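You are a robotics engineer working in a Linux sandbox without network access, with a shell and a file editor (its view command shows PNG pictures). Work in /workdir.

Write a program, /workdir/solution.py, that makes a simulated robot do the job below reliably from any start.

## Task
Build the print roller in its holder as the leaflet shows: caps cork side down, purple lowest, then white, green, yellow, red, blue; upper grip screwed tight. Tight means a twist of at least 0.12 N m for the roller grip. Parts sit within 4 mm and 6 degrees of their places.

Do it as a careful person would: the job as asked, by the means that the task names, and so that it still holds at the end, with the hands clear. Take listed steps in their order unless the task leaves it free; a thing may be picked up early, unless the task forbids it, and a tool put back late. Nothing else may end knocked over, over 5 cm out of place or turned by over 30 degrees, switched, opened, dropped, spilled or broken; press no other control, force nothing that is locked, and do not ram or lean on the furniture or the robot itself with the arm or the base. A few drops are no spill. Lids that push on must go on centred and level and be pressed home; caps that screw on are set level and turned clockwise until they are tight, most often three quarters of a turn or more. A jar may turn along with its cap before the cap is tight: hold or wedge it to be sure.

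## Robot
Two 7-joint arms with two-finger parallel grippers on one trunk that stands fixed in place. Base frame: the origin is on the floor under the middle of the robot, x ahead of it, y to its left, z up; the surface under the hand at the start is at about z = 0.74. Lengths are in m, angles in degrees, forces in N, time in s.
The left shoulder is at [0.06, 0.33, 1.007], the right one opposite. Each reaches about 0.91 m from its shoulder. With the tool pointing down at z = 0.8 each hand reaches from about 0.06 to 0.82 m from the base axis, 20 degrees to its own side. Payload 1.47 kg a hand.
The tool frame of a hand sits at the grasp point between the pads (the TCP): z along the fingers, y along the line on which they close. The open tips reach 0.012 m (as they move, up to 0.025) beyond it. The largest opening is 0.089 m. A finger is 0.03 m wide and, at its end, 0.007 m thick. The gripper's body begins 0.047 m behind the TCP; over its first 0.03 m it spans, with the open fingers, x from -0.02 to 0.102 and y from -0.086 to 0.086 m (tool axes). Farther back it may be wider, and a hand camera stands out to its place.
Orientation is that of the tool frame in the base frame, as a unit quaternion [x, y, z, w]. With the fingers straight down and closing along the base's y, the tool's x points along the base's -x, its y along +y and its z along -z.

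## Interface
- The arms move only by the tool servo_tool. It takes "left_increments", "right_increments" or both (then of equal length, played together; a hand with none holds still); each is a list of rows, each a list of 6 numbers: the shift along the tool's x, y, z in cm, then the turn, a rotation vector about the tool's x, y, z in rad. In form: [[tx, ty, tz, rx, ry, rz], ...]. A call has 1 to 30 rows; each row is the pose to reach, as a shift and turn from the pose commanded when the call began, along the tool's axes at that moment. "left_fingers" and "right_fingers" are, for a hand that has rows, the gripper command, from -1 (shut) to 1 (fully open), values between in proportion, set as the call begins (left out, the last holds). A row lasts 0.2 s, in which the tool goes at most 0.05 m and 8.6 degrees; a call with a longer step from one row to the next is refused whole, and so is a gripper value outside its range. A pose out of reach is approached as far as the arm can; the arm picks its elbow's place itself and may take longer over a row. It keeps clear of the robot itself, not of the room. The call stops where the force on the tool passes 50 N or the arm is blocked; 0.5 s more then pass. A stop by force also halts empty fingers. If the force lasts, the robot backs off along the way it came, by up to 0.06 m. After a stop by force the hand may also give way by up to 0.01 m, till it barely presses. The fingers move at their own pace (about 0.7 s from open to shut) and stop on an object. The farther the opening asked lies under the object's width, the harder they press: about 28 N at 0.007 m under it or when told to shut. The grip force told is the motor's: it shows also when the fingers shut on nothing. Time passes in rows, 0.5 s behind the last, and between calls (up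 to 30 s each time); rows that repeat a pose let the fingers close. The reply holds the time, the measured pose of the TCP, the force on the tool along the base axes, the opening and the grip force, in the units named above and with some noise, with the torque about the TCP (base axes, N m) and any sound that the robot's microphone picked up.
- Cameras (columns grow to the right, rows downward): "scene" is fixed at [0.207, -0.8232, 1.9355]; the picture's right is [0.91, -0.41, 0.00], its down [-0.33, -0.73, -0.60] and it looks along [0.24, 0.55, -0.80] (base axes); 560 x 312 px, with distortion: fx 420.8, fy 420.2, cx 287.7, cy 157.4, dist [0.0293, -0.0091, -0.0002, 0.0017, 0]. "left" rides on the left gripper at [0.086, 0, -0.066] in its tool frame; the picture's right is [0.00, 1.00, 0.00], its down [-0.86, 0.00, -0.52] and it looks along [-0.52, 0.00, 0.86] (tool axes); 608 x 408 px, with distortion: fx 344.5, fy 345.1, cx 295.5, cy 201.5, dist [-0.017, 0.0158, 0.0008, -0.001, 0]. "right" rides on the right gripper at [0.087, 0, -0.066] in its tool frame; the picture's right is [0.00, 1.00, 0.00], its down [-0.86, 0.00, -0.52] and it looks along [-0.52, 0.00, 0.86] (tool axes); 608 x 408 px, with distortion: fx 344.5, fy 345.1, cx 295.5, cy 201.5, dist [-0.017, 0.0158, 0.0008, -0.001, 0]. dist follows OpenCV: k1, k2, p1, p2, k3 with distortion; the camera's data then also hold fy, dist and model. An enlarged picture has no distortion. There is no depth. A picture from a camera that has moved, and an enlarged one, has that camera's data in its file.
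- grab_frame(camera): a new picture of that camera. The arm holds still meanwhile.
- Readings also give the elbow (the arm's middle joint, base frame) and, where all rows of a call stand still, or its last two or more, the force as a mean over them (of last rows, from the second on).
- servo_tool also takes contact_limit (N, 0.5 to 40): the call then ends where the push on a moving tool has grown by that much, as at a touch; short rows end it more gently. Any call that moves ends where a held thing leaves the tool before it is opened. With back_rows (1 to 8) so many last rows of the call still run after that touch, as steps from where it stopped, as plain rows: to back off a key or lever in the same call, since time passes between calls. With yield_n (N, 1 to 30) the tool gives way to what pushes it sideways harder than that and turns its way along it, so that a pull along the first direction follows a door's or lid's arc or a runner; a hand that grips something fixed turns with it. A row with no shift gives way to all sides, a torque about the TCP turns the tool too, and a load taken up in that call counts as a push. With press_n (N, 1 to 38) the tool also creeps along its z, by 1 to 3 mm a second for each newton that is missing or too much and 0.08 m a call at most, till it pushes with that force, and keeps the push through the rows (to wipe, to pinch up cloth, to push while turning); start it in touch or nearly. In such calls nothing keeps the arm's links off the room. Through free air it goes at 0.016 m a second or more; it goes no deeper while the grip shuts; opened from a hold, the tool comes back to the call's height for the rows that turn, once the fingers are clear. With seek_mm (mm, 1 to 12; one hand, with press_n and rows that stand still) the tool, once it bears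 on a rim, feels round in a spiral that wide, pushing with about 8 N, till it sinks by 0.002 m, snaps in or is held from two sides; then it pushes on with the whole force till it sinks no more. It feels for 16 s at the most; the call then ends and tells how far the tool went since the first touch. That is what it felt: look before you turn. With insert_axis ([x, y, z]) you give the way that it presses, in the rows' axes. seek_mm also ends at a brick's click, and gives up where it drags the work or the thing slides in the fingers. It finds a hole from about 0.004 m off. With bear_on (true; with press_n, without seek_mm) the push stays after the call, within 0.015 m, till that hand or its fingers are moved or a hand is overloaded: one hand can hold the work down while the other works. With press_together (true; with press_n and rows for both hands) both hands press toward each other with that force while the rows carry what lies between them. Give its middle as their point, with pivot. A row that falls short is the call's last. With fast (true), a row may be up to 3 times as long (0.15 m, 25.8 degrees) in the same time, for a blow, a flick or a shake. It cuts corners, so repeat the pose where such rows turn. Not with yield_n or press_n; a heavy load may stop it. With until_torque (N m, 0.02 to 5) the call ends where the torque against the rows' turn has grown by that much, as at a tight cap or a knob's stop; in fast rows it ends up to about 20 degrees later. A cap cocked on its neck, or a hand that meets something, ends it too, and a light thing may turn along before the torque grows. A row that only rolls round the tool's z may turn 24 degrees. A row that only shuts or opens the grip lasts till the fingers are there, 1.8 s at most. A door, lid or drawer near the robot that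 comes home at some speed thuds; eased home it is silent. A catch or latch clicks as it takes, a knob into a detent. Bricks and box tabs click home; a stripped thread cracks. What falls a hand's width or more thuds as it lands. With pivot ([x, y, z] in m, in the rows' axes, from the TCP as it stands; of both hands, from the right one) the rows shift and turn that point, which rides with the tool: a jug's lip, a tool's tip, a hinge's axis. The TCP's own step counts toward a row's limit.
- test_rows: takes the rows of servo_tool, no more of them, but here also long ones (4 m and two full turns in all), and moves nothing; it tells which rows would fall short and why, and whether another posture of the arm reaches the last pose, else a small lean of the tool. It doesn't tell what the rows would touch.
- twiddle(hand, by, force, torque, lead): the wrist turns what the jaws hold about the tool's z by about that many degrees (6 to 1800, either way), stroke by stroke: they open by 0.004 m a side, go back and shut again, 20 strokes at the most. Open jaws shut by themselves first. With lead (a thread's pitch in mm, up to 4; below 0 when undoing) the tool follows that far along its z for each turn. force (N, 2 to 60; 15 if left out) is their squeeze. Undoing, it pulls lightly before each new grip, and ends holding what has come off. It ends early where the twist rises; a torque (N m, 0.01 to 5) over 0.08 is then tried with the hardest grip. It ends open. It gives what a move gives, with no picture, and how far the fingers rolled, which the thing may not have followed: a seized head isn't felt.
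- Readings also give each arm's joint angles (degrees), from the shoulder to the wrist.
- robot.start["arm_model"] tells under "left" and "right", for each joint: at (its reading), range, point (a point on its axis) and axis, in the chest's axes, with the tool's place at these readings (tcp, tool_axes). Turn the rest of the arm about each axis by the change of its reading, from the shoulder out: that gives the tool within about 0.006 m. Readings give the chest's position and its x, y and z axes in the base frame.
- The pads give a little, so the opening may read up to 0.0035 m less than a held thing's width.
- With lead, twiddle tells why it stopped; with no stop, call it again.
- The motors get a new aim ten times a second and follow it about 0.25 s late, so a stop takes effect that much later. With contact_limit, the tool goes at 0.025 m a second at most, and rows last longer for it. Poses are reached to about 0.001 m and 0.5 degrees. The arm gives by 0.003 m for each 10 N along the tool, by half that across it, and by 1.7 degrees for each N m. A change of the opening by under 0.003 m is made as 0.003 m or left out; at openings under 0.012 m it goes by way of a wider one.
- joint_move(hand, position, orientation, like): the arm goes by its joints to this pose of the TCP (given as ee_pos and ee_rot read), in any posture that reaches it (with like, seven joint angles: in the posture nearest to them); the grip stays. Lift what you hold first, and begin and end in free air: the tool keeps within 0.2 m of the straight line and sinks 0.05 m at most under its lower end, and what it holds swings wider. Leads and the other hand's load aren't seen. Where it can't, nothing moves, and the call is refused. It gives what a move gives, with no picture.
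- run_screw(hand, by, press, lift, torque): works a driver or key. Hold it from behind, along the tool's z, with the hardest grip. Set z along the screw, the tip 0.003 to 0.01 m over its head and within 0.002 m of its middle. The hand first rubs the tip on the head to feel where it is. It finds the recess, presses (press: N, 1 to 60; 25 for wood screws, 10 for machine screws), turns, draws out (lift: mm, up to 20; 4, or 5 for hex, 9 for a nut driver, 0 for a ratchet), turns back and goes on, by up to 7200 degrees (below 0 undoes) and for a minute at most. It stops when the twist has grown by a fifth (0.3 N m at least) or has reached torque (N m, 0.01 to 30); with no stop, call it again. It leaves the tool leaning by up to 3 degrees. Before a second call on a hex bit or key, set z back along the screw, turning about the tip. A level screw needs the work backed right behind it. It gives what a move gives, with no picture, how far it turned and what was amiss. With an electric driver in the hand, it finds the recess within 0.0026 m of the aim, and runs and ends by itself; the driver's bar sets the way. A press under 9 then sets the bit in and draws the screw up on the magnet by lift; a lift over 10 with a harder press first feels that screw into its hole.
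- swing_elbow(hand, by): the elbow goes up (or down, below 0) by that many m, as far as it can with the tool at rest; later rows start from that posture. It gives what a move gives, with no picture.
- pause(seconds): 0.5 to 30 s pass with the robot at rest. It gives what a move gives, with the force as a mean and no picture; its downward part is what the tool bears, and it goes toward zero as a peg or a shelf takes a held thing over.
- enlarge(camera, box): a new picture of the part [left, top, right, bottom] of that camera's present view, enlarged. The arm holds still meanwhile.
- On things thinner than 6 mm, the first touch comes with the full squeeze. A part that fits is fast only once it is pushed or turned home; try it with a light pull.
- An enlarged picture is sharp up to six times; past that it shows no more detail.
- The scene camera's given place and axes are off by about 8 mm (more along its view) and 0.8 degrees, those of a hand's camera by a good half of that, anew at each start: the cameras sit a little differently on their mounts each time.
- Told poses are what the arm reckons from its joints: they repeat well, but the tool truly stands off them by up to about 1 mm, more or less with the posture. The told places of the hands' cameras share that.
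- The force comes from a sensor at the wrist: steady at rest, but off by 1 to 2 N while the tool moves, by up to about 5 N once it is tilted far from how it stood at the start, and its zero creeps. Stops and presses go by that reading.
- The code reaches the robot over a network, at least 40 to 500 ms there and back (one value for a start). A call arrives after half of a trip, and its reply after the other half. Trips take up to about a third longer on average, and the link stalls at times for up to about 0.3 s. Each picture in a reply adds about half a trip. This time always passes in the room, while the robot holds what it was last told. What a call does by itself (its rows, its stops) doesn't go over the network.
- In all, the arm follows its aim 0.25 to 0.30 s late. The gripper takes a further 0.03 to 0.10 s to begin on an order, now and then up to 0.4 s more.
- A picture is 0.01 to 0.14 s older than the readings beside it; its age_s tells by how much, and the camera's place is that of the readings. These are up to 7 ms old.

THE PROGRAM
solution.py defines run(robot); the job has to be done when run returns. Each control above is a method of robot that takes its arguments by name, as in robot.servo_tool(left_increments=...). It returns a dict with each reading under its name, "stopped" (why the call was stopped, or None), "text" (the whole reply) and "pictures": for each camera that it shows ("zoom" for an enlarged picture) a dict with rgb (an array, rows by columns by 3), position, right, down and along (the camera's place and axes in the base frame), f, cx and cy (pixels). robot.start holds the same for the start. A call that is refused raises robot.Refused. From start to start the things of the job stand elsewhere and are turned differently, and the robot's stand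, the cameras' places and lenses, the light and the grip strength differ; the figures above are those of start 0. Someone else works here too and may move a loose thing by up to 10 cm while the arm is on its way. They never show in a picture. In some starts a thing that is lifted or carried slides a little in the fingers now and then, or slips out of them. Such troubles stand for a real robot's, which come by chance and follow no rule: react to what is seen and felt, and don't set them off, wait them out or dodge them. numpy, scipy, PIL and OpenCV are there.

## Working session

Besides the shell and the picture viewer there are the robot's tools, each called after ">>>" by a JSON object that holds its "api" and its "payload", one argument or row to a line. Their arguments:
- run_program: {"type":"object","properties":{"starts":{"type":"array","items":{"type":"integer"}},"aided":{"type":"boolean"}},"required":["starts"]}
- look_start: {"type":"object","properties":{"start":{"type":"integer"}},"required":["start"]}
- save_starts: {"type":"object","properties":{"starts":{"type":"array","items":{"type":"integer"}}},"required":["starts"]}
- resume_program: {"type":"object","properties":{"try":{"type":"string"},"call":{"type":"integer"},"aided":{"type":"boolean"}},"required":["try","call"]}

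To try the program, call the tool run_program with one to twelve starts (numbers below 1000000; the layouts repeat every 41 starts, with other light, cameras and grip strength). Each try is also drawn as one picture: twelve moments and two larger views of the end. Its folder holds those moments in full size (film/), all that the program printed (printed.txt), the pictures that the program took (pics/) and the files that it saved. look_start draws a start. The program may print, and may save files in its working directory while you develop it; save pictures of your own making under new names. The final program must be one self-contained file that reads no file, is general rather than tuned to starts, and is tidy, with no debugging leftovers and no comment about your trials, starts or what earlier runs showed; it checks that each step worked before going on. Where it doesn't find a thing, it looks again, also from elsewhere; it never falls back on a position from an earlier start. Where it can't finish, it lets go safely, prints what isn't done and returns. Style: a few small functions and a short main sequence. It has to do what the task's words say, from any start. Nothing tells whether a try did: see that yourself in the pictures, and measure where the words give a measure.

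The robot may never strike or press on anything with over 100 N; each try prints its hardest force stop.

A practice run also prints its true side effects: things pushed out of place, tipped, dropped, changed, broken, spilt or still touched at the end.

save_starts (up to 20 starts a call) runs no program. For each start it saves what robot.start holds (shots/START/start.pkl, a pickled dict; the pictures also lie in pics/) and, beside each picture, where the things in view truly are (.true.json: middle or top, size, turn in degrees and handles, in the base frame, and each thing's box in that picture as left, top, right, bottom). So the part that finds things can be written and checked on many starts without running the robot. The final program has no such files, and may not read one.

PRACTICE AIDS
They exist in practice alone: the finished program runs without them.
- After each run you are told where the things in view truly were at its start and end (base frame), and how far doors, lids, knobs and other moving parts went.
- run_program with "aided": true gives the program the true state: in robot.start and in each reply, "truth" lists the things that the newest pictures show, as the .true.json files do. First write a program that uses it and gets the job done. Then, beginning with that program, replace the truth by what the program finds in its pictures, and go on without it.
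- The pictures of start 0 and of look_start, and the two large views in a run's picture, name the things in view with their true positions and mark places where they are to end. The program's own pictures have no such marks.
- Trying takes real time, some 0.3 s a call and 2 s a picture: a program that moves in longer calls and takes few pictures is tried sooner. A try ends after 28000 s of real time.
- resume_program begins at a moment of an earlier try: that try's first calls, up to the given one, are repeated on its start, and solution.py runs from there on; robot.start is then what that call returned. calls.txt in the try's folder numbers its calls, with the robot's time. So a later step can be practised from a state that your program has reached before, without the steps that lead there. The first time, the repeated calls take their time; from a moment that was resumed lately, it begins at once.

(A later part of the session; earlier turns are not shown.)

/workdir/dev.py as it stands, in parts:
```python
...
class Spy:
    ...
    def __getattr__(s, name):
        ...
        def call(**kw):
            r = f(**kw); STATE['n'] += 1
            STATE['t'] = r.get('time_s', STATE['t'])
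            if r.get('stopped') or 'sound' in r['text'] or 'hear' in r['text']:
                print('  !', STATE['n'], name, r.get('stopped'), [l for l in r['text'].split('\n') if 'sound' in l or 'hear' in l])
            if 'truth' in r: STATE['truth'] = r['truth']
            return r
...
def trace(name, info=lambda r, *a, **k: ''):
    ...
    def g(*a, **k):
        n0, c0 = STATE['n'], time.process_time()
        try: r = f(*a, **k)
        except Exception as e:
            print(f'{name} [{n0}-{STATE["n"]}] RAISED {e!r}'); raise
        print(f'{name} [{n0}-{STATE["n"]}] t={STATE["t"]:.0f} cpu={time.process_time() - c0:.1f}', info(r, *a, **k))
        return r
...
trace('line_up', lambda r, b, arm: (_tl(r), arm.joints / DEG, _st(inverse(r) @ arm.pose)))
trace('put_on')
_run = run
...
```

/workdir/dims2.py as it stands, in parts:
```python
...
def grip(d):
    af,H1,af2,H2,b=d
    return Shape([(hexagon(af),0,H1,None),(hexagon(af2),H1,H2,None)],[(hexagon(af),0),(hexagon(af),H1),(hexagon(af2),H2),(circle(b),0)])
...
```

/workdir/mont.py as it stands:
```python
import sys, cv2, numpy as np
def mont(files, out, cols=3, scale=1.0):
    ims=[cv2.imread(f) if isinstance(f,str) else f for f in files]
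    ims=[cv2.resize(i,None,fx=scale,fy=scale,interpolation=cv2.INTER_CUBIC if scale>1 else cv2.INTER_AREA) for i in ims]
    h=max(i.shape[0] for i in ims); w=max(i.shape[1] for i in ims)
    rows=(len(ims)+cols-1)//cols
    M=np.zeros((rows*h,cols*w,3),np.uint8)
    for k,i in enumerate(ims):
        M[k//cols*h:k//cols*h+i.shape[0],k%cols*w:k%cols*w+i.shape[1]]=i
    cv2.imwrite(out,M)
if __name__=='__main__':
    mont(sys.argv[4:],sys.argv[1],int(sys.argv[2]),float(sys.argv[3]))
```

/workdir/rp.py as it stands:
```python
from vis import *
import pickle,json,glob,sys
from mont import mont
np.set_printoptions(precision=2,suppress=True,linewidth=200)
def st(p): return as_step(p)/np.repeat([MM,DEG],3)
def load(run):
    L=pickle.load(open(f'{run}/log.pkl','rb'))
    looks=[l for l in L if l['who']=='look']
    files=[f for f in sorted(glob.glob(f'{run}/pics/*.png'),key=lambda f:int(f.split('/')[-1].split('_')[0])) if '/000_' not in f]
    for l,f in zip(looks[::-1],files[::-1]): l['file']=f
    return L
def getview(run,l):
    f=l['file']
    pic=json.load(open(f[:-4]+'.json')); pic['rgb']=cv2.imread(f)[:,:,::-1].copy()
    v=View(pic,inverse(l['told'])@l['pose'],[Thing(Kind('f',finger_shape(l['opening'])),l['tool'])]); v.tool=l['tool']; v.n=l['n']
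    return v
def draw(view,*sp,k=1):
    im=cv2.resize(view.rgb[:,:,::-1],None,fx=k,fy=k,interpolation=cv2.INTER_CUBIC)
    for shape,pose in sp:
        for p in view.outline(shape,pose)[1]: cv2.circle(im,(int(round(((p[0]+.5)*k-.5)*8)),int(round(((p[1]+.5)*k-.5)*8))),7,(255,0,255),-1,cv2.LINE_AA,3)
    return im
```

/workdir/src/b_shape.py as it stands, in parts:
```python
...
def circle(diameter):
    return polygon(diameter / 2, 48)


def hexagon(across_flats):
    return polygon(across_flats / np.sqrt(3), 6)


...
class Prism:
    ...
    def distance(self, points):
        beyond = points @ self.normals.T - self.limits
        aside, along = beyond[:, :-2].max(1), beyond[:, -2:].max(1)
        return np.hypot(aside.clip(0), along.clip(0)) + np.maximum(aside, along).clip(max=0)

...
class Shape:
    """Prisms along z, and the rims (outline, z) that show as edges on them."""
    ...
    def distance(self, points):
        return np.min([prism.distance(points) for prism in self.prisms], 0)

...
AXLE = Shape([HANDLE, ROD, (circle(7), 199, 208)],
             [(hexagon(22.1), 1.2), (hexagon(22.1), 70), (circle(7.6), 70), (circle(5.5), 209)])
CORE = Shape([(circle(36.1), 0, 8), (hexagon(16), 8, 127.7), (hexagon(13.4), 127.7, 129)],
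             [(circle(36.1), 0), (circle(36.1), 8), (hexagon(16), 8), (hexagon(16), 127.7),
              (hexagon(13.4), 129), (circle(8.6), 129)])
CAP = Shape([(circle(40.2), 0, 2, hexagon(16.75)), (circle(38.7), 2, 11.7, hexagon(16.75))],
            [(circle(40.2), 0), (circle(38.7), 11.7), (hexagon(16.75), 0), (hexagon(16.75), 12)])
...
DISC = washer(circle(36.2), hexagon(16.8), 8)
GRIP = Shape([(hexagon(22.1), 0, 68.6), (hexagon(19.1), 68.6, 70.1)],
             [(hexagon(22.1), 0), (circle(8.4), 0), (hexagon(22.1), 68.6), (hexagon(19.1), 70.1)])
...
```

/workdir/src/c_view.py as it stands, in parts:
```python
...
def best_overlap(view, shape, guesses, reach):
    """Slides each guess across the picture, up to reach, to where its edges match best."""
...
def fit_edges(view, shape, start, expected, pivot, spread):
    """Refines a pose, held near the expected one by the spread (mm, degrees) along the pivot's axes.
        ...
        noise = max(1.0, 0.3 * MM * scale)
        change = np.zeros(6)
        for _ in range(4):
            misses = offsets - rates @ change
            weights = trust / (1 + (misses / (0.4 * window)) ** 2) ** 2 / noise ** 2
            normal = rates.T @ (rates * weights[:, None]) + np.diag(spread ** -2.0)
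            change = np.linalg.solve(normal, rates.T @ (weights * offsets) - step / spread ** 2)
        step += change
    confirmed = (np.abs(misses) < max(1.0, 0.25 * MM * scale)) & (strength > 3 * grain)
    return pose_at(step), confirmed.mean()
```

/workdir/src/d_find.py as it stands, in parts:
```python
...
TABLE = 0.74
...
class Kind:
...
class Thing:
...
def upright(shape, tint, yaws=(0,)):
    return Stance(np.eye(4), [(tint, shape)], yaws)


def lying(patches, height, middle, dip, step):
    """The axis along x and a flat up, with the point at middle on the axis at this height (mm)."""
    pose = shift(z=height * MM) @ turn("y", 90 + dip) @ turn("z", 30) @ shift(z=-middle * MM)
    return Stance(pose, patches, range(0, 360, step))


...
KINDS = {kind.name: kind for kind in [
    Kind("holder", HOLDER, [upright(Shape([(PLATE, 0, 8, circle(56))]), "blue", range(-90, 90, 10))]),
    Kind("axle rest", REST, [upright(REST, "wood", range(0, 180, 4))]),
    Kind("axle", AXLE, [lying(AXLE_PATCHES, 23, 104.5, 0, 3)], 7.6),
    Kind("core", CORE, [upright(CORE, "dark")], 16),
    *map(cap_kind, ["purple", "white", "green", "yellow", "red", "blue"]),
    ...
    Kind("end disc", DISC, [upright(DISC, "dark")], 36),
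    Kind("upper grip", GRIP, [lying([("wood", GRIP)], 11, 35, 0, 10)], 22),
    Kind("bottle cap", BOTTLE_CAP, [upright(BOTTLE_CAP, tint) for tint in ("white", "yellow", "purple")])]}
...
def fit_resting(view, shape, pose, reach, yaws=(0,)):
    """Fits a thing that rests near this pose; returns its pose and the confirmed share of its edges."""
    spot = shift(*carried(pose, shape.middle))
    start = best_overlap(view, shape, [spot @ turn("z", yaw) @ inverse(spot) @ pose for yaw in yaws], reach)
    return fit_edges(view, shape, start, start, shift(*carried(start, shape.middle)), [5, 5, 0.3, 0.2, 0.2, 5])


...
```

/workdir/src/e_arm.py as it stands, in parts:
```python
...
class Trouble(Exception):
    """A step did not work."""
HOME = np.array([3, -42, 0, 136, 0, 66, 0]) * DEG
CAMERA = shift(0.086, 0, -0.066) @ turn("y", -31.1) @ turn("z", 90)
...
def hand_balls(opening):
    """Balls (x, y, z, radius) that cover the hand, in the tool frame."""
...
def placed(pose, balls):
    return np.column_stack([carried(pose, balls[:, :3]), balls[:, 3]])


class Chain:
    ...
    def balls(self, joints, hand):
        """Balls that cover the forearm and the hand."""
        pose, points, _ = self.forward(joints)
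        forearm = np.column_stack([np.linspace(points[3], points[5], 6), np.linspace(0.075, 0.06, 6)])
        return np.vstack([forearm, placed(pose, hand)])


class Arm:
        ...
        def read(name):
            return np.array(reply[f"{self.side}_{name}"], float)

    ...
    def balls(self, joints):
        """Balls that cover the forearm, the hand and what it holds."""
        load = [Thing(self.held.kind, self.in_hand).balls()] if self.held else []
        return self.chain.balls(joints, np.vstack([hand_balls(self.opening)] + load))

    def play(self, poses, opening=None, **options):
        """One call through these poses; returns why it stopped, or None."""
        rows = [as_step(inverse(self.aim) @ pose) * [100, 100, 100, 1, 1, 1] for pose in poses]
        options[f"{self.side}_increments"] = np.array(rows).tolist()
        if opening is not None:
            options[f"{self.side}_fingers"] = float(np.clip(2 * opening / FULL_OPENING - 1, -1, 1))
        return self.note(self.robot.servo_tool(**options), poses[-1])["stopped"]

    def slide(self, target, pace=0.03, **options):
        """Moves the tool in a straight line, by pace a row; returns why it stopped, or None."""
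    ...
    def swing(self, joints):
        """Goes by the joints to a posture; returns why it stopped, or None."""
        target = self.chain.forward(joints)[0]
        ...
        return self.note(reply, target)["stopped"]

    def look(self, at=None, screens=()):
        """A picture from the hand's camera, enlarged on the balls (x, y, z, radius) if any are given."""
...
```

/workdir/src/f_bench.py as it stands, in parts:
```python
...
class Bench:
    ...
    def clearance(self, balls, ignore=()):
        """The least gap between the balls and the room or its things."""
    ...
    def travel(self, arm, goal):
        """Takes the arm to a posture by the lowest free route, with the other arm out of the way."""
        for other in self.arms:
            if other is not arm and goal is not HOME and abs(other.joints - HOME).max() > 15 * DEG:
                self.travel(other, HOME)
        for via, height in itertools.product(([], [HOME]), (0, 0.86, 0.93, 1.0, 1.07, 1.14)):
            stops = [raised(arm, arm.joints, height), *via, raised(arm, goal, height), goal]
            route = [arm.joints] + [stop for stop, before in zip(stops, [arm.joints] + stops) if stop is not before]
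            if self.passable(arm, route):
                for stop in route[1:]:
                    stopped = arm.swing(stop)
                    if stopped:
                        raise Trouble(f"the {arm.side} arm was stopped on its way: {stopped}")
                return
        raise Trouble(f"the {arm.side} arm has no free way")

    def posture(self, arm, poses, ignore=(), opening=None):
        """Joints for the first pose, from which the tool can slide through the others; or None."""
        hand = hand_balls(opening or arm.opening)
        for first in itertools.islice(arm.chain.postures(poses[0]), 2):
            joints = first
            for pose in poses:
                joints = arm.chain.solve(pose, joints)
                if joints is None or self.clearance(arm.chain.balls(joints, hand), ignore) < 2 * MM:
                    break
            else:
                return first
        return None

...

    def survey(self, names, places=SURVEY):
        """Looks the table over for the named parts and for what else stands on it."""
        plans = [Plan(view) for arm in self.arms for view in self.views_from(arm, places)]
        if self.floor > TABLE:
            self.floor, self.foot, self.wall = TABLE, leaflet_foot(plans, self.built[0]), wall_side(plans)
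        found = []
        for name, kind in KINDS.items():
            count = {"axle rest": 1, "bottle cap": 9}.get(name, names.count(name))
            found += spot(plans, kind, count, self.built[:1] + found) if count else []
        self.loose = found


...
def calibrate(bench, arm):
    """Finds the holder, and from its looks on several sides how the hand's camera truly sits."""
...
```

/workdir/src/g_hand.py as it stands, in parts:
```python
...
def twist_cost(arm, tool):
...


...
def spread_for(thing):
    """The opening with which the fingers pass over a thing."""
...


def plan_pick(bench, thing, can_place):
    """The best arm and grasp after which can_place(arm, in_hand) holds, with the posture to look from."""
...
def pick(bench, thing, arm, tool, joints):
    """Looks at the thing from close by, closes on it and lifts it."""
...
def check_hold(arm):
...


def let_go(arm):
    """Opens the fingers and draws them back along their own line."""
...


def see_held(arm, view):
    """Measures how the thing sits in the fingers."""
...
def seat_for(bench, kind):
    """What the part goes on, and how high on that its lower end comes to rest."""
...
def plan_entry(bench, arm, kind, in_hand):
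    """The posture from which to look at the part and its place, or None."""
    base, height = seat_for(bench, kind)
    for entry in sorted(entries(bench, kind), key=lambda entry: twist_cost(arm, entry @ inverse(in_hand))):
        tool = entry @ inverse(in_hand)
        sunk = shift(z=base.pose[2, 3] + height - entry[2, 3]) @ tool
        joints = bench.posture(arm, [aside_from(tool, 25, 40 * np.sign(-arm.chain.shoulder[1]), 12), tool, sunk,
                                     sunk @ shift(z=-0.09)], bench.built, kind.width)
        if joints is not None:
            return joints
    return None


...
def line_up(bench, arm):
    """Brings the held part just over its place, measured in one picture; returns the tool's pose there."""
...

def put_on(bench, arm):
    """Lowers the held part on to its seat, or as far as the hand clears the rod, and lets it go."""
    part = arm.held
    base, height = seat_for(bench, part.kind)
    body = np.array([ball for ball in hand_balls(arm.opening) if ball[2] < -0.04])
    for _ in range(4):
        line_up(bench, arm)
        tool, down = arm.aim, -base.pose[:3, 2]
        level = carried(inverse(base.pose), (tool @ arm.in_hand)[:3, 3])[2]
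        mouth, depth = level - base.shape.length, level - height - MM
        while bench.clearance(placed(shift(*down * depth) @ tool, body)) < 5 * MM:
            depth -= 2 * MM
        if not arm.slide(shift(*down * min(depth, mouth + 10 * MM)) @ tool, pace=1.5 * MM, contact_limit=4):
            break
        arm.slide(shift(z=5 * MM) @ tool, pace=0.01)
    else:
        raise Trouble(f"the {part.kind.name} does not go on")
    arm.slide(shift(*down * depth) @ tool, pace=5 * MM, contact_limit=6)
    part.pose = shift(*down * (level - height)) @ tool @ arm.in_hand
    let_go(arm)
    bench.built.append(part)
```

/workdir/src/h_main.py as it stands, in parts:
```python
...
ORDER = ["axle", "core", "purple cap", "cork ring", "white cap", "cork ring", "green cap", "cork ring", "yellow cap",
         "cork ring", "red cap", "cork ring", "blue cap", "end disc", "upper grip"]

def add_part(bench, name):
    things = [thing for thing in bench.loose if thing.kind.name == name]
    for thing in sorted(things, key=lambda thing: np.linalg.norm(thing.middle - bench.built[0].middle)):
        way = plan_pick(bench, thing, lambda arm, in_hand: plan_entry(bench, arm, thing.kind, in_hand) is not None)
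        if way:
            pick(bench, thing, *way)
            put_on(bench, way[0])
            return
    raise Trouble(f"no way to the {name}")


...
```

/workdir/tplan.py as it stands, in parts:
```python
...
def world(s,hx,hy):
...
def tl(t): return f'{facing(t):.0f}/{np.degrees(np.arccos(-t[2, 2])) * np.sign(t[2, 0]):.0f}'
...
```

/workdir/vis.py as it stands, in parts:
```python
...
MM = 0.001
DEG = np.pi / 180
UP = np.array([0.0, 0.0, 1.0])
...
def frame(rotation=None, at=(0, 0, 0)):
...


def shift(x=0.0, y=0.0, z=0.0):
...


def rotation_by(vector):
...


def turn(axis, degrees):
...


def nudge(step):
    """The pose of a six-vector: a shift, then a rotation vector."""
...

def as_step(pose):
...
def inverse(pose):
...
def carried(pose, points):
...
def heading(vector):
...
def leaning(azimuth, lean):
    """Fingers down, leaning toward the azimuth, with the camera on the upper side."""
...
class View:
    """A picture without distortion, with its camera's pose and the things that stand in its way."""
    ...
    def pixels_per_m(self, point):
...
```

>>> {"api": "resume_program", "payload": {
  "try": "011_start0",
  "call": 80
}}

```text
start 0: the program ran to its end; ended at 229 s after 49 calls; force stops 0; side effects: roll core is still touched; picture: runs/014_start0/film.png
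truly, at the start (base frame, m): roller axle middle [0.689, 0.174, 0.763], turned -172.0 degrees; roller core middle [0.74, -0.429, 0.804], turned -24.0 degrees; violet print cap middle [0.608, -0.146, 0.746], turned 178.0 degrees; cork ring middle [0.585, -0.209, 0.744], turned -7.0 degrees; white print cap middle [0.528, 0.395, 0.746], turned -57.0 degrees; cork ring middle [0.702, 0.414, 0.744], turned 147.0 degrees; green print cap middle [0.711, -0.215, 0.746], turned 104.0 degrees; cork ring middle [0.801, -0.308, 0.744], turned 147.0 degrees; yellow print cap middle [0.514, 0.152, 0.746], turned -117.0 degrees; cork ring middle [0.48, 0.249, 0.744], turned 12.0 degrees; red print cap middle [0.68, 0.29, 0.746], turned 93.0 degrees; cork ring middle [0.807, -0.41, 0.744], turned -110.0 degrees; blue print cap middle [0.537, -0.362, 0.746], turned 179.0 degrees; end disc middle [0.751, -0.023, 0.744], turned -7.0 degrees; roller grip middle [0.614, -0.44, 0.751], turned -76.0 degrees; axle rest middle [0.669, 0.171, 0.749], turned -82.0 degrees
truly, at the end (base frame, m): roller axle middle [0.639, 0.005, 0.853], turned -30.0 degrees; roller core middle [0.638, 0.003, 1.026], turned 29.0 degrees; violet print cap middle [0.608, -0.146, 0.746], turned 178.0 degrees; cork ring middle [0.585, -0.209, 0.744], turned -7.0 degrees; white print cap middle [0.528, 0.395, 0.746], turned -57.0 degrees; green print cap middle [0.711, -0.215, 0.746], turned 104.0 degrees; cork ring middle [0.801, -0.308, 0.744], turned 147.0 degrees; yellow print cap middle [0.514, 0.152, 0.746], turned -117.0 degrees; cork ring middle [0.48, 0.249, 0.744], turned 12.0 degrees; red print cap middle [0.68, 0.29, 0.746], turned 93.0 degrees; cork ring middle [0.807, -0.41, 0.744], turned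 -110.0 degrees; blue print cap middle [0.537, -0.362, 0.746], turned 179.0 degrees; end disc middle [0.751, -0.023, 0.744], turned -7.0 degrees; roller grip middle [0.614, -0.44, 0.751], turned -76.0 degrees; axle rest middle [0.669, 0.171, 0.749], turned -82.0 degrees; roller leaflet middle [0.925, 0.071, 0.873], turned -90.0 degrees

(2, 0) [ 1.8 -0.1  0.1] [0.7 0.6 1.1] stopped in row 7 ( | cone3 [ 2.   0.1 -4.5] [0.5 0.4 0. ] None | 
(0, 2) [-0.3  1.9  0. ] [0.7 0.5 1. ] stopped in row 7 ( | cone3 [-0.1  1.7 -4. ] [ 0.8  0.4 -0.2] None | 
(-2, 0) [-1.6 -0.3 -0.2] [0.7 0.6 1. ] stopped in row 7 ( | cone3 [-2.   0.2 -4.7] [1.  0.8 0.4] None | 
(0, -2) [ 0.6 -1.7 -0.1] [0.7 0.6 1.1] stopped in row 8 ( | cone3 [-0.3 -1.4 -3.9] [ 0.6  1.1 -0.1] None | 
(2, 0) [ 2.9 -0.4  0.1] [0.7 0.7 1. ] stopped in row 7 ( | push [ 3.4  0.1 -0.1] [ 0.   0.1 10.8] None | push [ 3.5  0.7 -0.7] [ 0.1  0.7 18.6] None | push [  2.2  -0.8 -30.3] [0.8 0.7 0.1] None | 
(0, 2) [ 0.4  1.6 -1. ] [0.8 0.4 1.1] stopped in row 8 ( | push [ 1.1  2.7 -1.1] [ 0.6  0.  10.5] None | push [  0.6   2.5 -26.4] [ 2.4  0.8 -1.7] None | 
(-2, 0) [-1.6  0.5  9. ] [0.8 0.5 0.9] stopped in row 3 ( | push [-1.5  0.4  8.7] [ 0.3  0.5 10.6] None | push [-0.8  0.3  8.3] [-0.3 -0.1 19.8] None | push [-0.6  0.6 -0.8] [ 0.1  0.  19.8] None | push [ -0.8   1.  -10.1] [-0.2  0.3 22.1] None | 
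(0, -2) [-0.1 -1.8 -5.3] [0.8 0.4 0.3] None | 
(2, 0) [ 2.3 -0.2 -6.3] [0.7 0.3 0.5] None | 
(0, 2) [-0.5  1.5 -5.7] [0.9 0.6 0.4] None | 
(-2, 0) [-1.9  0.3 -5.9] [0.8 0.5 0.4] None | 
(0, -2) [ 0.6 -2.3 -6.3] [0.9 0.4 0. ] None |
```

```bash
cd /workdir; cat runs/014_start0/printed.txt | head -c 1500
```

```text
(2, 0) [ 1.8 -0.1  0.1] [0.7 0.6 1.1] stopped in row 7 ( | cone3 [ 2.   0.1 -4.5] [0.5 0.4 0. ] None | 
(0, 2) [-0.3  1.9  0. ] [0.7 0.5 1. ] stopped in row 7 ( | cone3 [-0.1  1.7 -4. ] [ 0.8  0.4 -0.2] None | 
(-2, 0) [-1.6 -0.3 -0.2] [0.7 0.6 1. ] stopped in row 7 ( | cone3 [-2.   0.2 -4.7] [1.  0.8 0.4] None | 
(0, -2) [ 0.6 -1.7 -0.1] [0.7 0.6 1.1] stopped in row 8 ( | cone3 [-0.3 -1.4 -3.9] [ 0.6  1.1 -0.1] None | 
(2, 0) [ 2.9 -0.4  0.1] [0.7 0.7 1. ] stopped in row 7 ( | push [ 3.4  0.1 -0.1] [ 0.   0.1 10.8] None | push [ 3.5  0.7 -0.7] [ 0.1  0.7 18.6] None | push [  2.2  -0.8 -30.3] [0.8 0.7 0.1] None | 
(0, 2) [ 0.4  1.6 -1. ] [0.8 0.4 1.1] stopped in row 8 ( | push [ 1.1  2.7 -1.1] [ 0.6  0.  10.5] None | push [  0.6   2.5 -26.4] [ 2.4  0.8 -1.7] None | 
(-2, 0) [-1.6  0.5  9. ] [0.8 0.5 0.9] stopped in row 3 ( | push [-1.5  0.4  8.7] [ 0.3  0.5 10.6] None | push [-0.8  0.3  8.3] [-0.3 -0.1 19.8] None | push [-0.6  0.6 -0.8] [ 0.1  0.  19.8] None | push [ -0.8   1.  -10.1] [-0.2  0.3 22.1] None | 
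(0, -2) [-0.1 -1.8 -5.3] [0.8 0.4 0.3] None | 
(2, 0) [ 2.3 -0.2 -6.3] [0.7 0.3 0.5] None | 
(0, 2) [-0.5  1.5 -5.7] [0.9 0.6 0.4] None | 
(-2, 0) [-1.9  0.3 -5.9] [0.8 0.5 0.4] None | 
(0, -2) [ 0.6 -2.3 -6.3] [0.9 0.4 0. ] None | 
```

```bash
cd /workdir; python3 - <<'E'
from rp import *
L=pickle.load(open('runs/006_start0/log.pkl','rb'))
v=View(L[24]['pic'],np.eye(4))
a=cv2.resize(v.rgb[100:330,220:450,::-1],None,fx=3,fy=3,interpolation=cv2.INTER_CUBIC)
print(v.pixels_per_m([0.79,0.19,0.763])/1000*3)
mont([a]+[cv2.resize(L[i]['pic']['rgb'][:,100:508,::-1],(345,345)) for i in (55,)],'v/a.png',2,1)
b=np.vstack([np.hstack([cv2.resize(L[i]['pic']['rgb'][:,100:508,::-1],(345,345)) for i in ii]) for ii in ((55,56),(58,59))])
cv2.imwrite('v/a.png',np.hstack([a,b]))
E
```

```text
30.068177636703297
```

View /workdir/v/a.png

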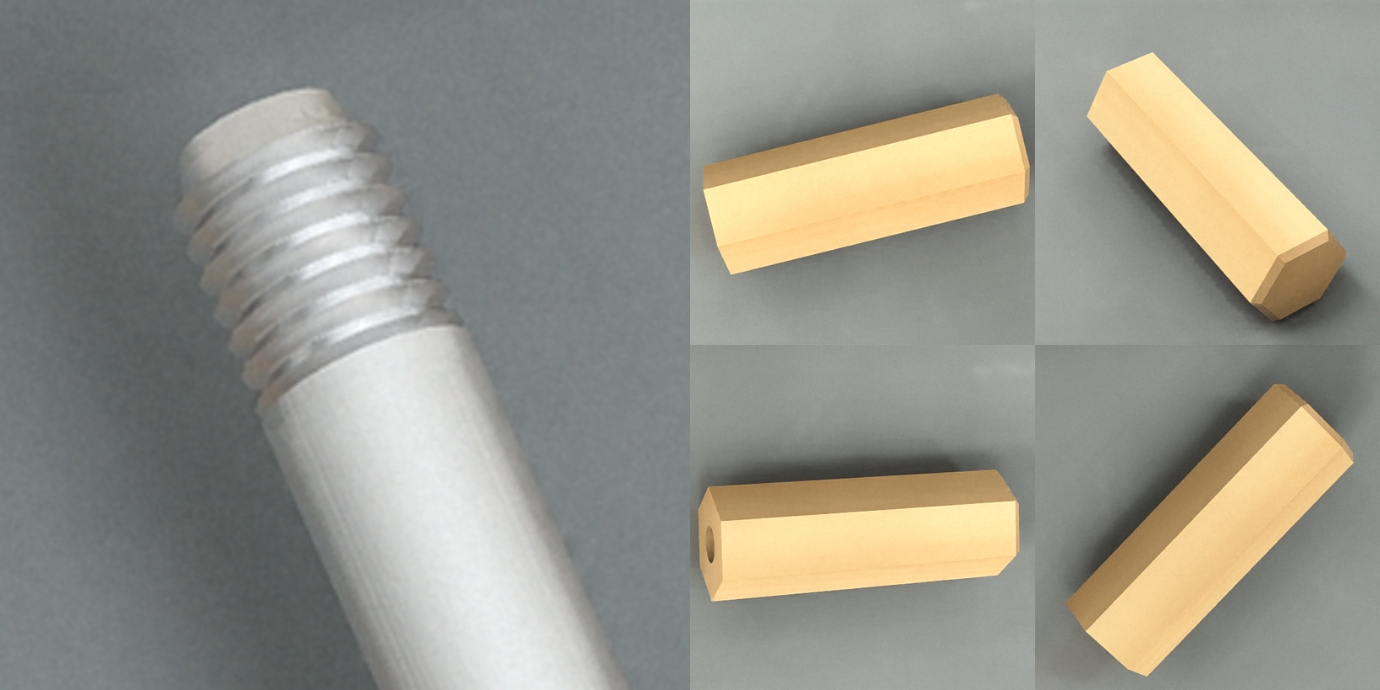

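```bash
cd /workdir; python3 - <<'E'
s=open('src/c_view.py').read()
s=s.replace("max(1.0, 0.25 * MM * scale)) & (strength","max(1.0, 0.35 * MM * scale)) & (strength")
open('src/c_view.py','w').write(s)

s=open('src/e_arm.py').read()
s=s.replace('''            if stopped:
                return stopped
        return None
''','''            if stopped:
                done = as_step(inverse(start) @ self.pose)[:3] @ step[:3] / (step[:3] @ step[:3] + 1e-12)
                self.aim = start @ nudge(step * np.clip(done, 0, 1))
                return stopped
        return None

    def rock(self, point, degrees):
        """Rolls the tool once round a cone about the point while it pushes down a little."""
        pivot, start = shift(*point), self.aim
        rolls = [np.array([np.cos(k * np.pi / 6), np.sin(k * np.pi / 6), np.sin(k * np.pi / 3)]) * min(1, k / 2, 8 - k / 2)
                 for k in range(17)]
        self.play([shift(z=-4 * MM) @ pivot @ frame(rotation_by(roll * degrees * DEG)) @ inverse(pivot) @ start
                   for roll in rolls])
        self.aim = shift(z=-4 * MM) @ start
''')
open('src/e_arm.py','w').write(s)

s=open('src/f_bench.py').read()
s=s.replace('''    def survey(self''','''    def look_at(self, balls, ways):
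        """An enlarged view of the balls from the first of these offsets that a camera can reach."""
        point = balls[:, :3].mean(0)
        arms = sorted(self.arms, key=lambda arm: np.linalg.norm(arm.pose[:3, 3] - point))
        for arm, way, aside, lean in itertools.product(arms, ways, (0, -30, 30, -60, 60), (45, 31, 58, 15, 0)):
            tool = leaning(heading(point - arm.chain.shoulder) + aside, lean)
            right, down, ahead = -(tool @ CAMERA)[:3, :3].T @ way
            if abs(right) < 0.55 * ahead and -0.4 * ahead < down < 0.05 * ahead:
                joints = self.posture(arm, [shift(*point + way - (tool @ CAMERA)[:3, 3]) @ tool], margin=0.02)
                if joints is not None:
                    self.travel(arm, joints)
                    return arm.look(balls)
        raise Trouble("no camera gets a clear view")

    def survey(self''')
s=s.replace("def posture(self, arm, poses, ignore=(), opening=None):","def posture(self, arm, poses, ignore=(), opening=None, margin=2 * MM):")
s=s.replace("hand), ignore) < 2 * MM:","hand), ignore) < margin:")
open('src/f_bench.py','w').write(s)

s=open('src/d_find.py').read()
s=s.replace('''    Kind("upper grip", GRIP, [lying([("wood", GRIP)], 11, 35, 0, 10)], 22),''','''    Kind("upper grip", GRIP, [lying([("wood", GRIP)], 11, 35, 0, 10), upright(GRIP, "wood")], 22),''')
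open('src/d_find.py','w').write(s)
s=open('src/b_shape.py').read()
s+='''GRIP_HOLE = Shape([(hexagon(22.1), 0, 1)], [(circle(8.4), 0)])
'''
open('src/b_shape.py','w').write(s)

s=open('src/g_hand.py').read()
s=s[:s.index('def put_on')]+'''def lower(bench, arm):
    """Lowers the held part on to its seat, or as far as the hand clears the rod; returns whether it went in."""
    base, height = seat_for(bench, arm.held.kind)
    tool, down = arm.aim, -base.pose[:3, 2]
    level = carried(inverse(base.pose), (tool @ arm.in_hand)[:3, 3])[2]
    depth = level - height - MM
    body = np.array([ball for ball in hand_balls(arm.opening) if ball[2] < -0.04])
    while bench.clearance(placed(shift(*down * depth) @ tool, body)) < 5 * MM:
        depth -= 2 * MM
    entered = min(depth, level - base.shape.length + (16 if arm.held.shape is CORE else 9) * MM)
    for degrees in (3, 4, 0):
        if not arm.slide(shift(*down * entered) @ tool, pace=1.5 * MM, contact_limit=4) or sunk(arm, tool) > entered - 3 * MM:
            arm.slide(shift(*down * depth) @ tool, pace=5 * MM, contact_limit=6)
            return True
        check_hold(arm)
        if degrees:
            arm.rock((arm.pose @ arm.in_hand)[:3, 3], degrees)
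    arm.slide(shift(z=5 * MM) @ tool, pace=0.01)
    return False


def sunk(arm, tool):
    return tool[2, 3] - arm.pose[2, 3]


def put_on(bench, arm):
    for _ in range(3):
        line_up(bench, arm)
        if lower(bench, arm):
            return let_go(arm)
    raise Trouble(f"the {arm.held.kind.name} does not go on")


def seated(bench, kind):
    """Looks from the side whether the part sits in its place, and if so counts it as built."""
    base, height = seat_for(bench, kind)
    part = Thing(kind, base.pose @ shift(z=height))
    ways = [turn("z", aside)[:3, :3] @ [-0.14, 0, 0.2] for aside in (0, -35, 35)]
    view = bench.look_at(part.balls(high=min(kind.shape.length, 0.08)) + [0, 0, 0, 12 * MM], ways)
    view.screens += bench.built[1:] if kind.shape.length < 0.02 else bench.built[:1]
    yaws = range(-30, 30, 6) if kind.shape in (CORE, CAP, DISC, GRIP) else (0,)
    start = best_overlap(view, kind.shape, [part.pose @ turn("z", yaw) for yaw in yaws], 3 * MM)
    expected = shift(*part.pose[:3, 3] - start[:3, 3]) @ start
    part.pose, share = fit_edges(view, kind.shape, start, expected, expected, [1, 1, 2, 1, 1, 10])
    if share < 0.5 or abs(carried(inverse(base.pose), part.pose[:3, 3])[2] - height) > 3 * MM:
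        return False
    bench.built.append(part)
    return True


# ---------------------------------------------------------------- setting things down

def plan_rest(bench, arm, thing, in_hand, stance):
    """A free spot where this arm can set the thing down in this stance: the posture over it and the thing's pose."""
    side = np.sign(arm.chain.shoulder[1])
    spots = [np.array([x, y * side, TABLE]) for x in np.arange(0.46, 0.71, 0.06) for y in np.arange(0, 0.37, 0.06)]
    for spot in sorted(spots, key=lambda spot: np.linalg.norm(spot - thing.middle)):
        away = heading(spot - arm.chain.shoulder)
        poses = [shift(*spot) @ turn("z", away + yaw) @ stance.pose for yaw in range(0, 360, 30)]
        if abs(stance.pose[2, 2]) < 0.7:
            poses = poses[6:7]
        for pose in sorted(poses, key=lambda pose: twist_cost(arm, pose @ inverse(in_hand)))[:3]:
            tool = pose @ inverse(in_hand)
            if bench.clearance(Thing(thing.kind, shift(z=0.06) @ pose).balls() + [0, 0, 0, 0.045] ...
'''
s=s[:s.index('# ---------------------------------------------------------------- setting things down')]+'''# ---------------------------------------------------------------- setting things down

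def plan_rest(bench, arm, thing, in_hand, stance):
    """A free spot for this arm to set the thing down in this stance: the posture over it and the thing's pose."""
    side = np.sign(arm.chain.shoulder[1])
    spots = [np.array([x, y * side, TABLE]) for x in np.arange(0.46, 0.71, 0.06) for y in np.arange(0, 0.37, 0.06)]
    yaws = range(0, 360, 30) if stance.pose[2, 2] > 0.7 else [0 if thing.shape is AXLE else 180]
    others = [other for other in bench.loose + bench.built if other is not thing]
    for spot in sorted(spots, key=lambda spot: np.linalg.norm(spot - thing.middle)):
        poses = [shift(*spot) @ turn("z", heading(spot - arm.chain.shoulder) + yaw) @ stance.pose for yaw in yaws]
        pose = min(poses, key=lambda pose: twist_cost(arm, pose @ inverse(in_hand)))
        if min(other.distance(Thing(thing.kind, pose).balls()[:, :3]).min() for other in others) > 0.07:
            tool = pose @ inverse(in_hand)
            joints = bench.posture(arm, [shift(z=0.05) @ tool, tool, tool @ shift(z=-0.09)], [thing], spread_for(thing))
            if joints is not None:
                return joints, pose
    return None


def set_down(bench, arm, stance):
    """Sets the held thing on a free spot of the table."""
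    thing = arm.held
    place = plan_rest(bench, arm, thing, arm.in_hand, stance)
    if place is None:
        raise Trouble(f"there is no room to set the {thing.kind.name} down")
    bench.travel(arm, place[0])
    check_hold(arm)
    see_held(arm, arm.look(Thing(thing.kind, arm.pose @ arm.in_hand).balls() + [0, 0, 0, 8 * MM]))
    tool = place[1] @ inverse(arm.in_hand)
    arm.slide(shift(z=10 * MM) @ tool, pace=0.01)
    arm.slide(shift(z=-3 * MM) @ tool, pace=1.5 * MM, contact_limit=2.5)
    let_go(arm)
    thing.pose = place[1]
    bench.loose.append(thing)


def find_hole(bench, grip):
    """Looks at one end of the upper grip, and turns its model so that the hole is where it truly is."""
    axis = grip.pose[:3, 2]
    ways = [0.22 * UP] if abs(axis[2]) > 0.7 else [0.17 * UP + 0.16 * axis * sign for sign in (-1, 1)]
    view = bench.look_at(grip.balls() + [0, 0, 0, 12 * MM], ways)
    swap = shift(z=GRIP.length) @ turn("x", 180)
    toward = grip.pose if axis @ (view.pose[:3, 3] - grip.middle) < 0 else grip.pose @ swap
    toward, share = fit_resting(view, GRIP, toward, 8 * MM, (-4, 0, 4))
    if share < 0.45:
        raise Trouble("the upper grip is not where it was")
    hole = fit_edges(view, GRIP_HOLE, toward, toward, toward, [0.3, 0.3, 0.5, 0.1, 0.1, 0.1])[1] > 0.5
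    grip.pose = toward if hole else toward @ swap
'''
s=s.replace('''    base, height = seat_for(bench, kind)
    for entry in sorted(''','''    base, height = seat_for(bench, kind)
    if kind.shape is GRIP and in_hand[2, 2] > -0.98:
        return None
    for entry in sorted(''')
s=s.replace("        sunk = shift(z=base.pose[2, 3] + height - entry[2, 3]) @ tool","        low = shift(z=base.pose[2, 3] + height - entry[2, 3]) @ tool")
s=s.replace("tool, sunk,\n                                     sunk @ shift(z=-0.09)]","tool, low,\n                                     low @ shift(z=-0.09 if kind.shape is not GRIP else -0.04)]")
open('src/g_hand.py','w').write(s)

s=open('src/h_main.py').read()
s=s[:s.index('def add_part')]+'''def take(bench, things):
    """Picks one of the things up so that it can go on; if it rests awkwardly, it is first set down another way."""
    kind = things[0].kind
    for _ in range(4):
        for thing in things:
            if kind.shape is GRIP:
                find_hole(bench, thing)
            way = plan_pick(bench, thing, lambda arm, in_hand: plan_entry(bench, arm, kind, in_hand) is not None)
            if way:
                pick(bench, thing, *way)
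                return way[0]
        for stance in sorted(kind.stances, key=lambda stance: -stance.pose[2, 2]):
            way = plan_pick(bench, thing, lambda arm, in_hand: plan_rest(bench, arm, thing, in_hand, stance))
            if way:
                pick(bench, thing, *way)
                set_down(bench, way[0], stance)
                break
    raise Trouble(f"the hands have no way to the {kind.name}")


def add_part(bench, name):
    things = [thing for thing in bench.loose if thing.kind.name == name]
    arm = take(bench, sorted(things, key=lambda thing: np.linalg.norm(thing.middle - bench.built[0].middle)))
    if name == "upper grip":
        line_up(bench, arm)
        return
    put_on(bench, arm)
    if not seated(bench, KINDS[name]):
        raise Trouble(f"the {name} is not in its place")


def run(robot):
    bench = Bench(robot)
    for arm in bench.arms:
        arm.swing(HOME)
    for arm in bench.arms:
        calibrate(bench, arm)
    bench.survey(ORDER)
    for name in ORDER:
        add_part(bench, name)
'''
open('src/h_main.py','w').write(s)
s=open('dev.py').read()
s=s.replace("trace('put_on')","trace('lower', lambda r, b, arm: (r, arm.force))\ntrace('Arm.rock')\ntrace('set_down', lambda r, b, arm, st: b.loose[-1].middle * 1000)\ntrace('find_hole', lambda r, b, g: heading(g.pose[:3, 2]))\ntrace('seated', lambda r, b, k: (k.name, r))")
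s=s.replace("r.get('stopped'), [l","(r.get('stopped') or '')[:90], [l")
open('dev.py','w').write(s)
E
./mk.sh; cat > tplan2.py <<'E'
from tplan import *
for s,hx,hy in ((0,.638,.005),(1,.588,.055),(2,.638,.105),(3,.588,-.045),(4,.638,.005),(5,.588,.055),(6,.588,.055)):
  for spin in (0,90,180,270):
    b=world(s,hx,hy); print(s,spin,end=' '); t0=time.time()
    for name in ORDER[:-1]:
        th=[t for t in b.loose if t.kind.name==name][0]
        base,h=seat_for(b,th.kind); b.loose.remove(th); th.pose=base.pose@shift(z=h); b.built.append(th)
    th=[t for t in b.loose if t.kind.name=='upper grip'][0]; kind=th.kind
    c=shift(*th.middle); th.pose=c@turn('z',spin)@inverse(c)@th.pose
    print('hole dir',round(heading(-th.pose[:3,2])),end=': ')
    for _ in range(4):
        way=plan_pick(b,th,lambda arm,ih:plan_entry(b,arm,kind,ih) is not None)
        if way: print('direct',way[0].side[0],tl(way[1]),plan_entry(b,way[0],kind,inverse(way[1])@th.pose)/DEG,end=' '); break
        for stance in sorted(kind.stances, key=lambda stance: -stance.pose[2, 2]):
            way = plan_pick(b, th, lambda arm, in_hand: plan_rest(b, arm, th, in_hand, stance))
            if way:
                ih=inverse(way[1])@th.pose
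                q,th.pose=plan_rest(b,way[0],th,ih,stance); print(way[0].side[0],tl(way[1]),'->',tl(th.pose@inverse(ih)),th.middle*1000,q/DEG,end='; '); break
    print(round(time.time()-t0))
E
python3 tplan2.py
```

```text
0 0 hole dir 104: r 104/-25 -> -3/65 [ 640. -360.  775.] [ -2.  35.  -1. 142.  -0. -62.   0.]; r 27/0 -> -3/0 [ 640. -360.  775.] [-2. 28. -1. 99.  0. 53. -0.]; r -3/0 -> -3/0 [ 640. -360.  775.] [-2. 28. -1. 99.  0. 53. -0.]; r -3/0 -> -3/0 [ 640. -360.  775.] [-2. 28. -1. 99.  0. 53. -0.]; 13
0 90 hole dir -166: r -166/-25 -> -3/65 [ 640. -360.  775.] [ -2.  35.  -1. 142.  -0. -62.   0.]; r 27/0 -> -3/0 [ 640. -360.  775.] [-2. 28. -1. 99.  0. 53. -0.]; r -3/0 -> -3/0 [ 640. -360.  775.] [-2. 28. -1. 99.  0. 53. -0.]; r -3/0 -> -3/0 [ 640. -360.  775.] [-2. 28. -1. 99.  0. 53. -0.]; 12
0 180 hole dir -76: r -76/-25 -> -3/65 [ 640. -360.  775.] [ -2.  35.  -1. 142.  -0. -62.   0.]; r 27/0 -> -3/0 [ 640. -360.  775.] [-2. 28. -1. 99.  0. 53. -0.]; r -3/0 -> -3/0 [ 640. -360.  775.] [-2. 28. -1. 99.  0. 53. -0.]; r -3/0 -> -3/0 [ 640. -360.  775.] [-2. 28. -1. 99.  0. 53. -0.]; 11
0 270 hole dir 14: r 14/-25 -> -3/65 [ 640. -360.  775.] [ -2.  35.  -1. 142.  -0. -62.   0.]; r 27/0 -> -3/0 [ 640. -360.  775.] [-2. 28. -1. 99.  0. 53. -0.]; r -3/0 -> -3/0 [ 640. -360.  775.] [-2. 28. -1. 99.  0. 53. -0.]; r -3/0 -> -3/0 [ 640. -360.  775.] [-2. 28. -1. 99.  0. 53. -0.]; 8
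1 0 hole dir 153: r 153/-25 -> 14/65 [ 640. -180.  775.] [ 12.  36.   3. 139.   1. -60.  -2.]; direct r 44/0 [30. 35.  5. 57. -3. 88. -6.] 10
1 90 hole dir -117: r -117/-25 -> 14/65 [ 640. -180.  775.] [ 12.  36.   3. 139.   1. -60.  -2.]; direct r 44/0 [30. 35.  5. 57. -3. 88. -6.] 9
1 180 hole dir -27: r -27/-25 -> 14/65 [ 640. -180.  775.] [ 12.  36.   3. 139.   1. -60.  -2.]; direct r 44/0 [30. 35.  5. 57. -3. 88. -6.] 6
1 270 hole dir 63: r 63/-25 -> 14/65 [ 640. -180.  775.] [ 12.  36.   3. 139.   1. -60.  -2.]; direct r 44/0 [30. 35.  5. 57. -3. 88. -6.] 5
2 0 hole dir 110: l -70/-25 -> 177/-25 [580. 300. 751.] [ 3. 38.  1. 86. -0. 81.  0.]; l -3/-25 -> -3/65 [580. 300. 775.] [  3.  32.   1. 153.   0. -71.  -0.]; direct l 27/0 [15. 25.  3. 73. -1. 82. -2.] 8
2 90 hole dir -160: 7
2 180 hole dir -70: l -70/-25 -> -8/65 [700. 240. 775.] [  7.  40.   2. 129.   0. -54.  -1.]; direct l 22/0 [15. 25.  3. 73. -1. 82. -2.] 3
2 270 hole dir 20: l 20/0 -> -8/nan [700. 240. 751.] [ 7. 41.  1. 84. -1. 55.  1.]; l -8/-25 -> -8/65 [700. 240. 775.] [  7.  40.   2. 129.   0. -54.  -1.]; direct l 22/0 [15. 25.  3. 73. -1. 82. -2.] 4
3 0 hole dir 58: r 58/-25 -> 3/65 [ 580. -300.  775.] [  3.  32.   1. 153.   0. -71.  -0.]; direct r 33/0 [21. 19.  5. 82. -2. 79.  6.] 6
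3 90 hole dir 148: r 148/-25 -> 3/65 [ 580. -300.  775.] [  3.  32.   1. 153.   0. -71.  -0.]; direct r 33/0 [21. 19.  5. 82. -2. 79.  6.] 11
3 180 hole dir -122: r -122/-25 -> 3/65 [ 580. -300.  775.] [  3.  32.   1. 153.   0. -71.  -0.]; direct r 33/0 [21. 19.  5. 82. -2. 79.  6.] 9
3 270 hole dir -32: r -32/-25 -> 3/65 [ 580. -300.  775.] [  3.  32.   1. 153.   0. -71.  -0.]; direct r 33/0 [21. 19.  5. 82. -2. 79.  6.] 4
4 0 hole dir 95: r 95/-25 -> 3/65 [ 580. -300.  775.] [  3.  32.   1. 153.   0. -71.  -0.]; r 33/0 -> 3/0 [ 580. -300.  775.] [  3.  17.   1. 114.  -0.  48.   0.]; r 3/0 -> 3/0 [ 580. -300.  775.] [  3.  17.   1. 114.  -0.  48.   0.]; r 3/0 -> 3/0 [ 580. -300.  775.] [  3.  17.   1. 114.  -0.  48.   0.]; 13
4 90 hole dir -175: r -175/-25 -> 3/65 [ 580. -300.  775.] [  3.  32.   1. 153.   0. -71.  -0.]; r 33/0 -> 3/0 [ 580. -300.  775.] [  3.  17.   1. 114.  -0.  48.   0.]; r 3/0 -> 3/0 [ 580. -300.  775.] [  3.  17.   1. 114.  -0.  48.   0.]; r 3/0 -> 3/0 [ 580. -300.  775.] [  3.  17.   1. 114.  -0.  48.   0.]; 10
4 180 hole dir -85: r -85/-25 -> 3/65 [ 580. -300.  775.] [  3.  32.   1. 153.   0. -71.  -0.]; r 33/0 -> 3/0 [ 580. -300.  775.] [  3.  17.   1. 114.  -0.  48.   0.]; r 3/0 -> 3/0 [ 580. -300.  775.] [  3.  17.   1. 114.  -0.  48.   0.]; r 3/0 -> 3/0 [ 580. -300.  775.] [  3.  17.   1. 114.  -0.  48.   0.]; 13
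4 270 hole dir 5: r 5/-25 -> 3/65 [ 580. -300.  775.] [  3.  32.   1. 153.   0. -71.  -0.]; r 33/0 -> 3/0 [ 580. -300.  775.] [  3.  17.   1. 114.  -0.  48.   0.]; r 3/0 -> 3/0 [ 580. -300.  775.] [  3.  17.   1. 114.  -0.  48.   0.]; r 3/0 -> 3/0 [ 580. -300.  775.] [  3.  17.   1. 114.  -0.  48.   0.]; 8
5 0 hole dir -6: r -6/-25 -> 16/65 [ 580. -180.  775.] [ 13.  33.   3. 150.   1. -68.  -2.]; direct r 46/0 [30. 35.  5. 57. -3. 88. -6.] 5
5 90 hole dir 84: r 84/-25 -> 16/65 [ 580. -180.  775.] [ 13.  33.   3. 150.   1. -68.  -2.]; direct r 46/0 [30. 35.  5. 57. -3. 88. -6.] 9
5 180 hole dir 174: r 174/-25 -> 16/65 [ 580. -180.  775.] [ 13.  33.   3. 150.   1. -68.  -2.]; direct r 46/0 [30. 35.  5. 57. -3. 88. -6.] 14
5 270 hole dir -96: l -96/-25 -> -40/65 [460.   0. 775.] [ 32.  33.   8. 154.   1. -71.  -5.]; direct r 50/0 [30. 35.  5. 57. -3. 88. -6.] 12
6 0 hole dir 90: r 90/-25 -> 22/65 [ 580. -120.  775.] [ 18.  34.   5. 146.   1. -65.  -3.]; direct r 52/0 [30. 35.  5. 57. -3. 88. -6.] 9
6 90 hole dir -180: r -180/-25 -> 22/65 [ 580. -120.  775.] [ 18.  34.   5. 146.   1. -65.  -3.]; direct r 52/0 [30. 35.  5. 57. -3. 88. -6.] 15
6 180 hole dir -90: l -90/-25 -> -40/65 [460.   0. 775.] [ 32.  33.   8. 154.   1. -71.  -5.]; direct r 50/0 [30. 35.  5. 57. -3. 88. -6.] 10
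6 270 hole dir 0: r 0/-25 -> 22/65 [ 580. -120.  775.] [ 18.  34.   5. 146.   1. -65.  -3.]; direct r 52/0 [30. 35.  5. 57. -3. 88. -6.] 6/workdir/tplan.py:20: RuntimeWarning: invalid value encountered in arccos
  def tl(t): return f'{facing(t):.0f}/{np.degrees(np.arccos(-t[2, 2])) * np.sign(t[2, 0]):.0f}'
```

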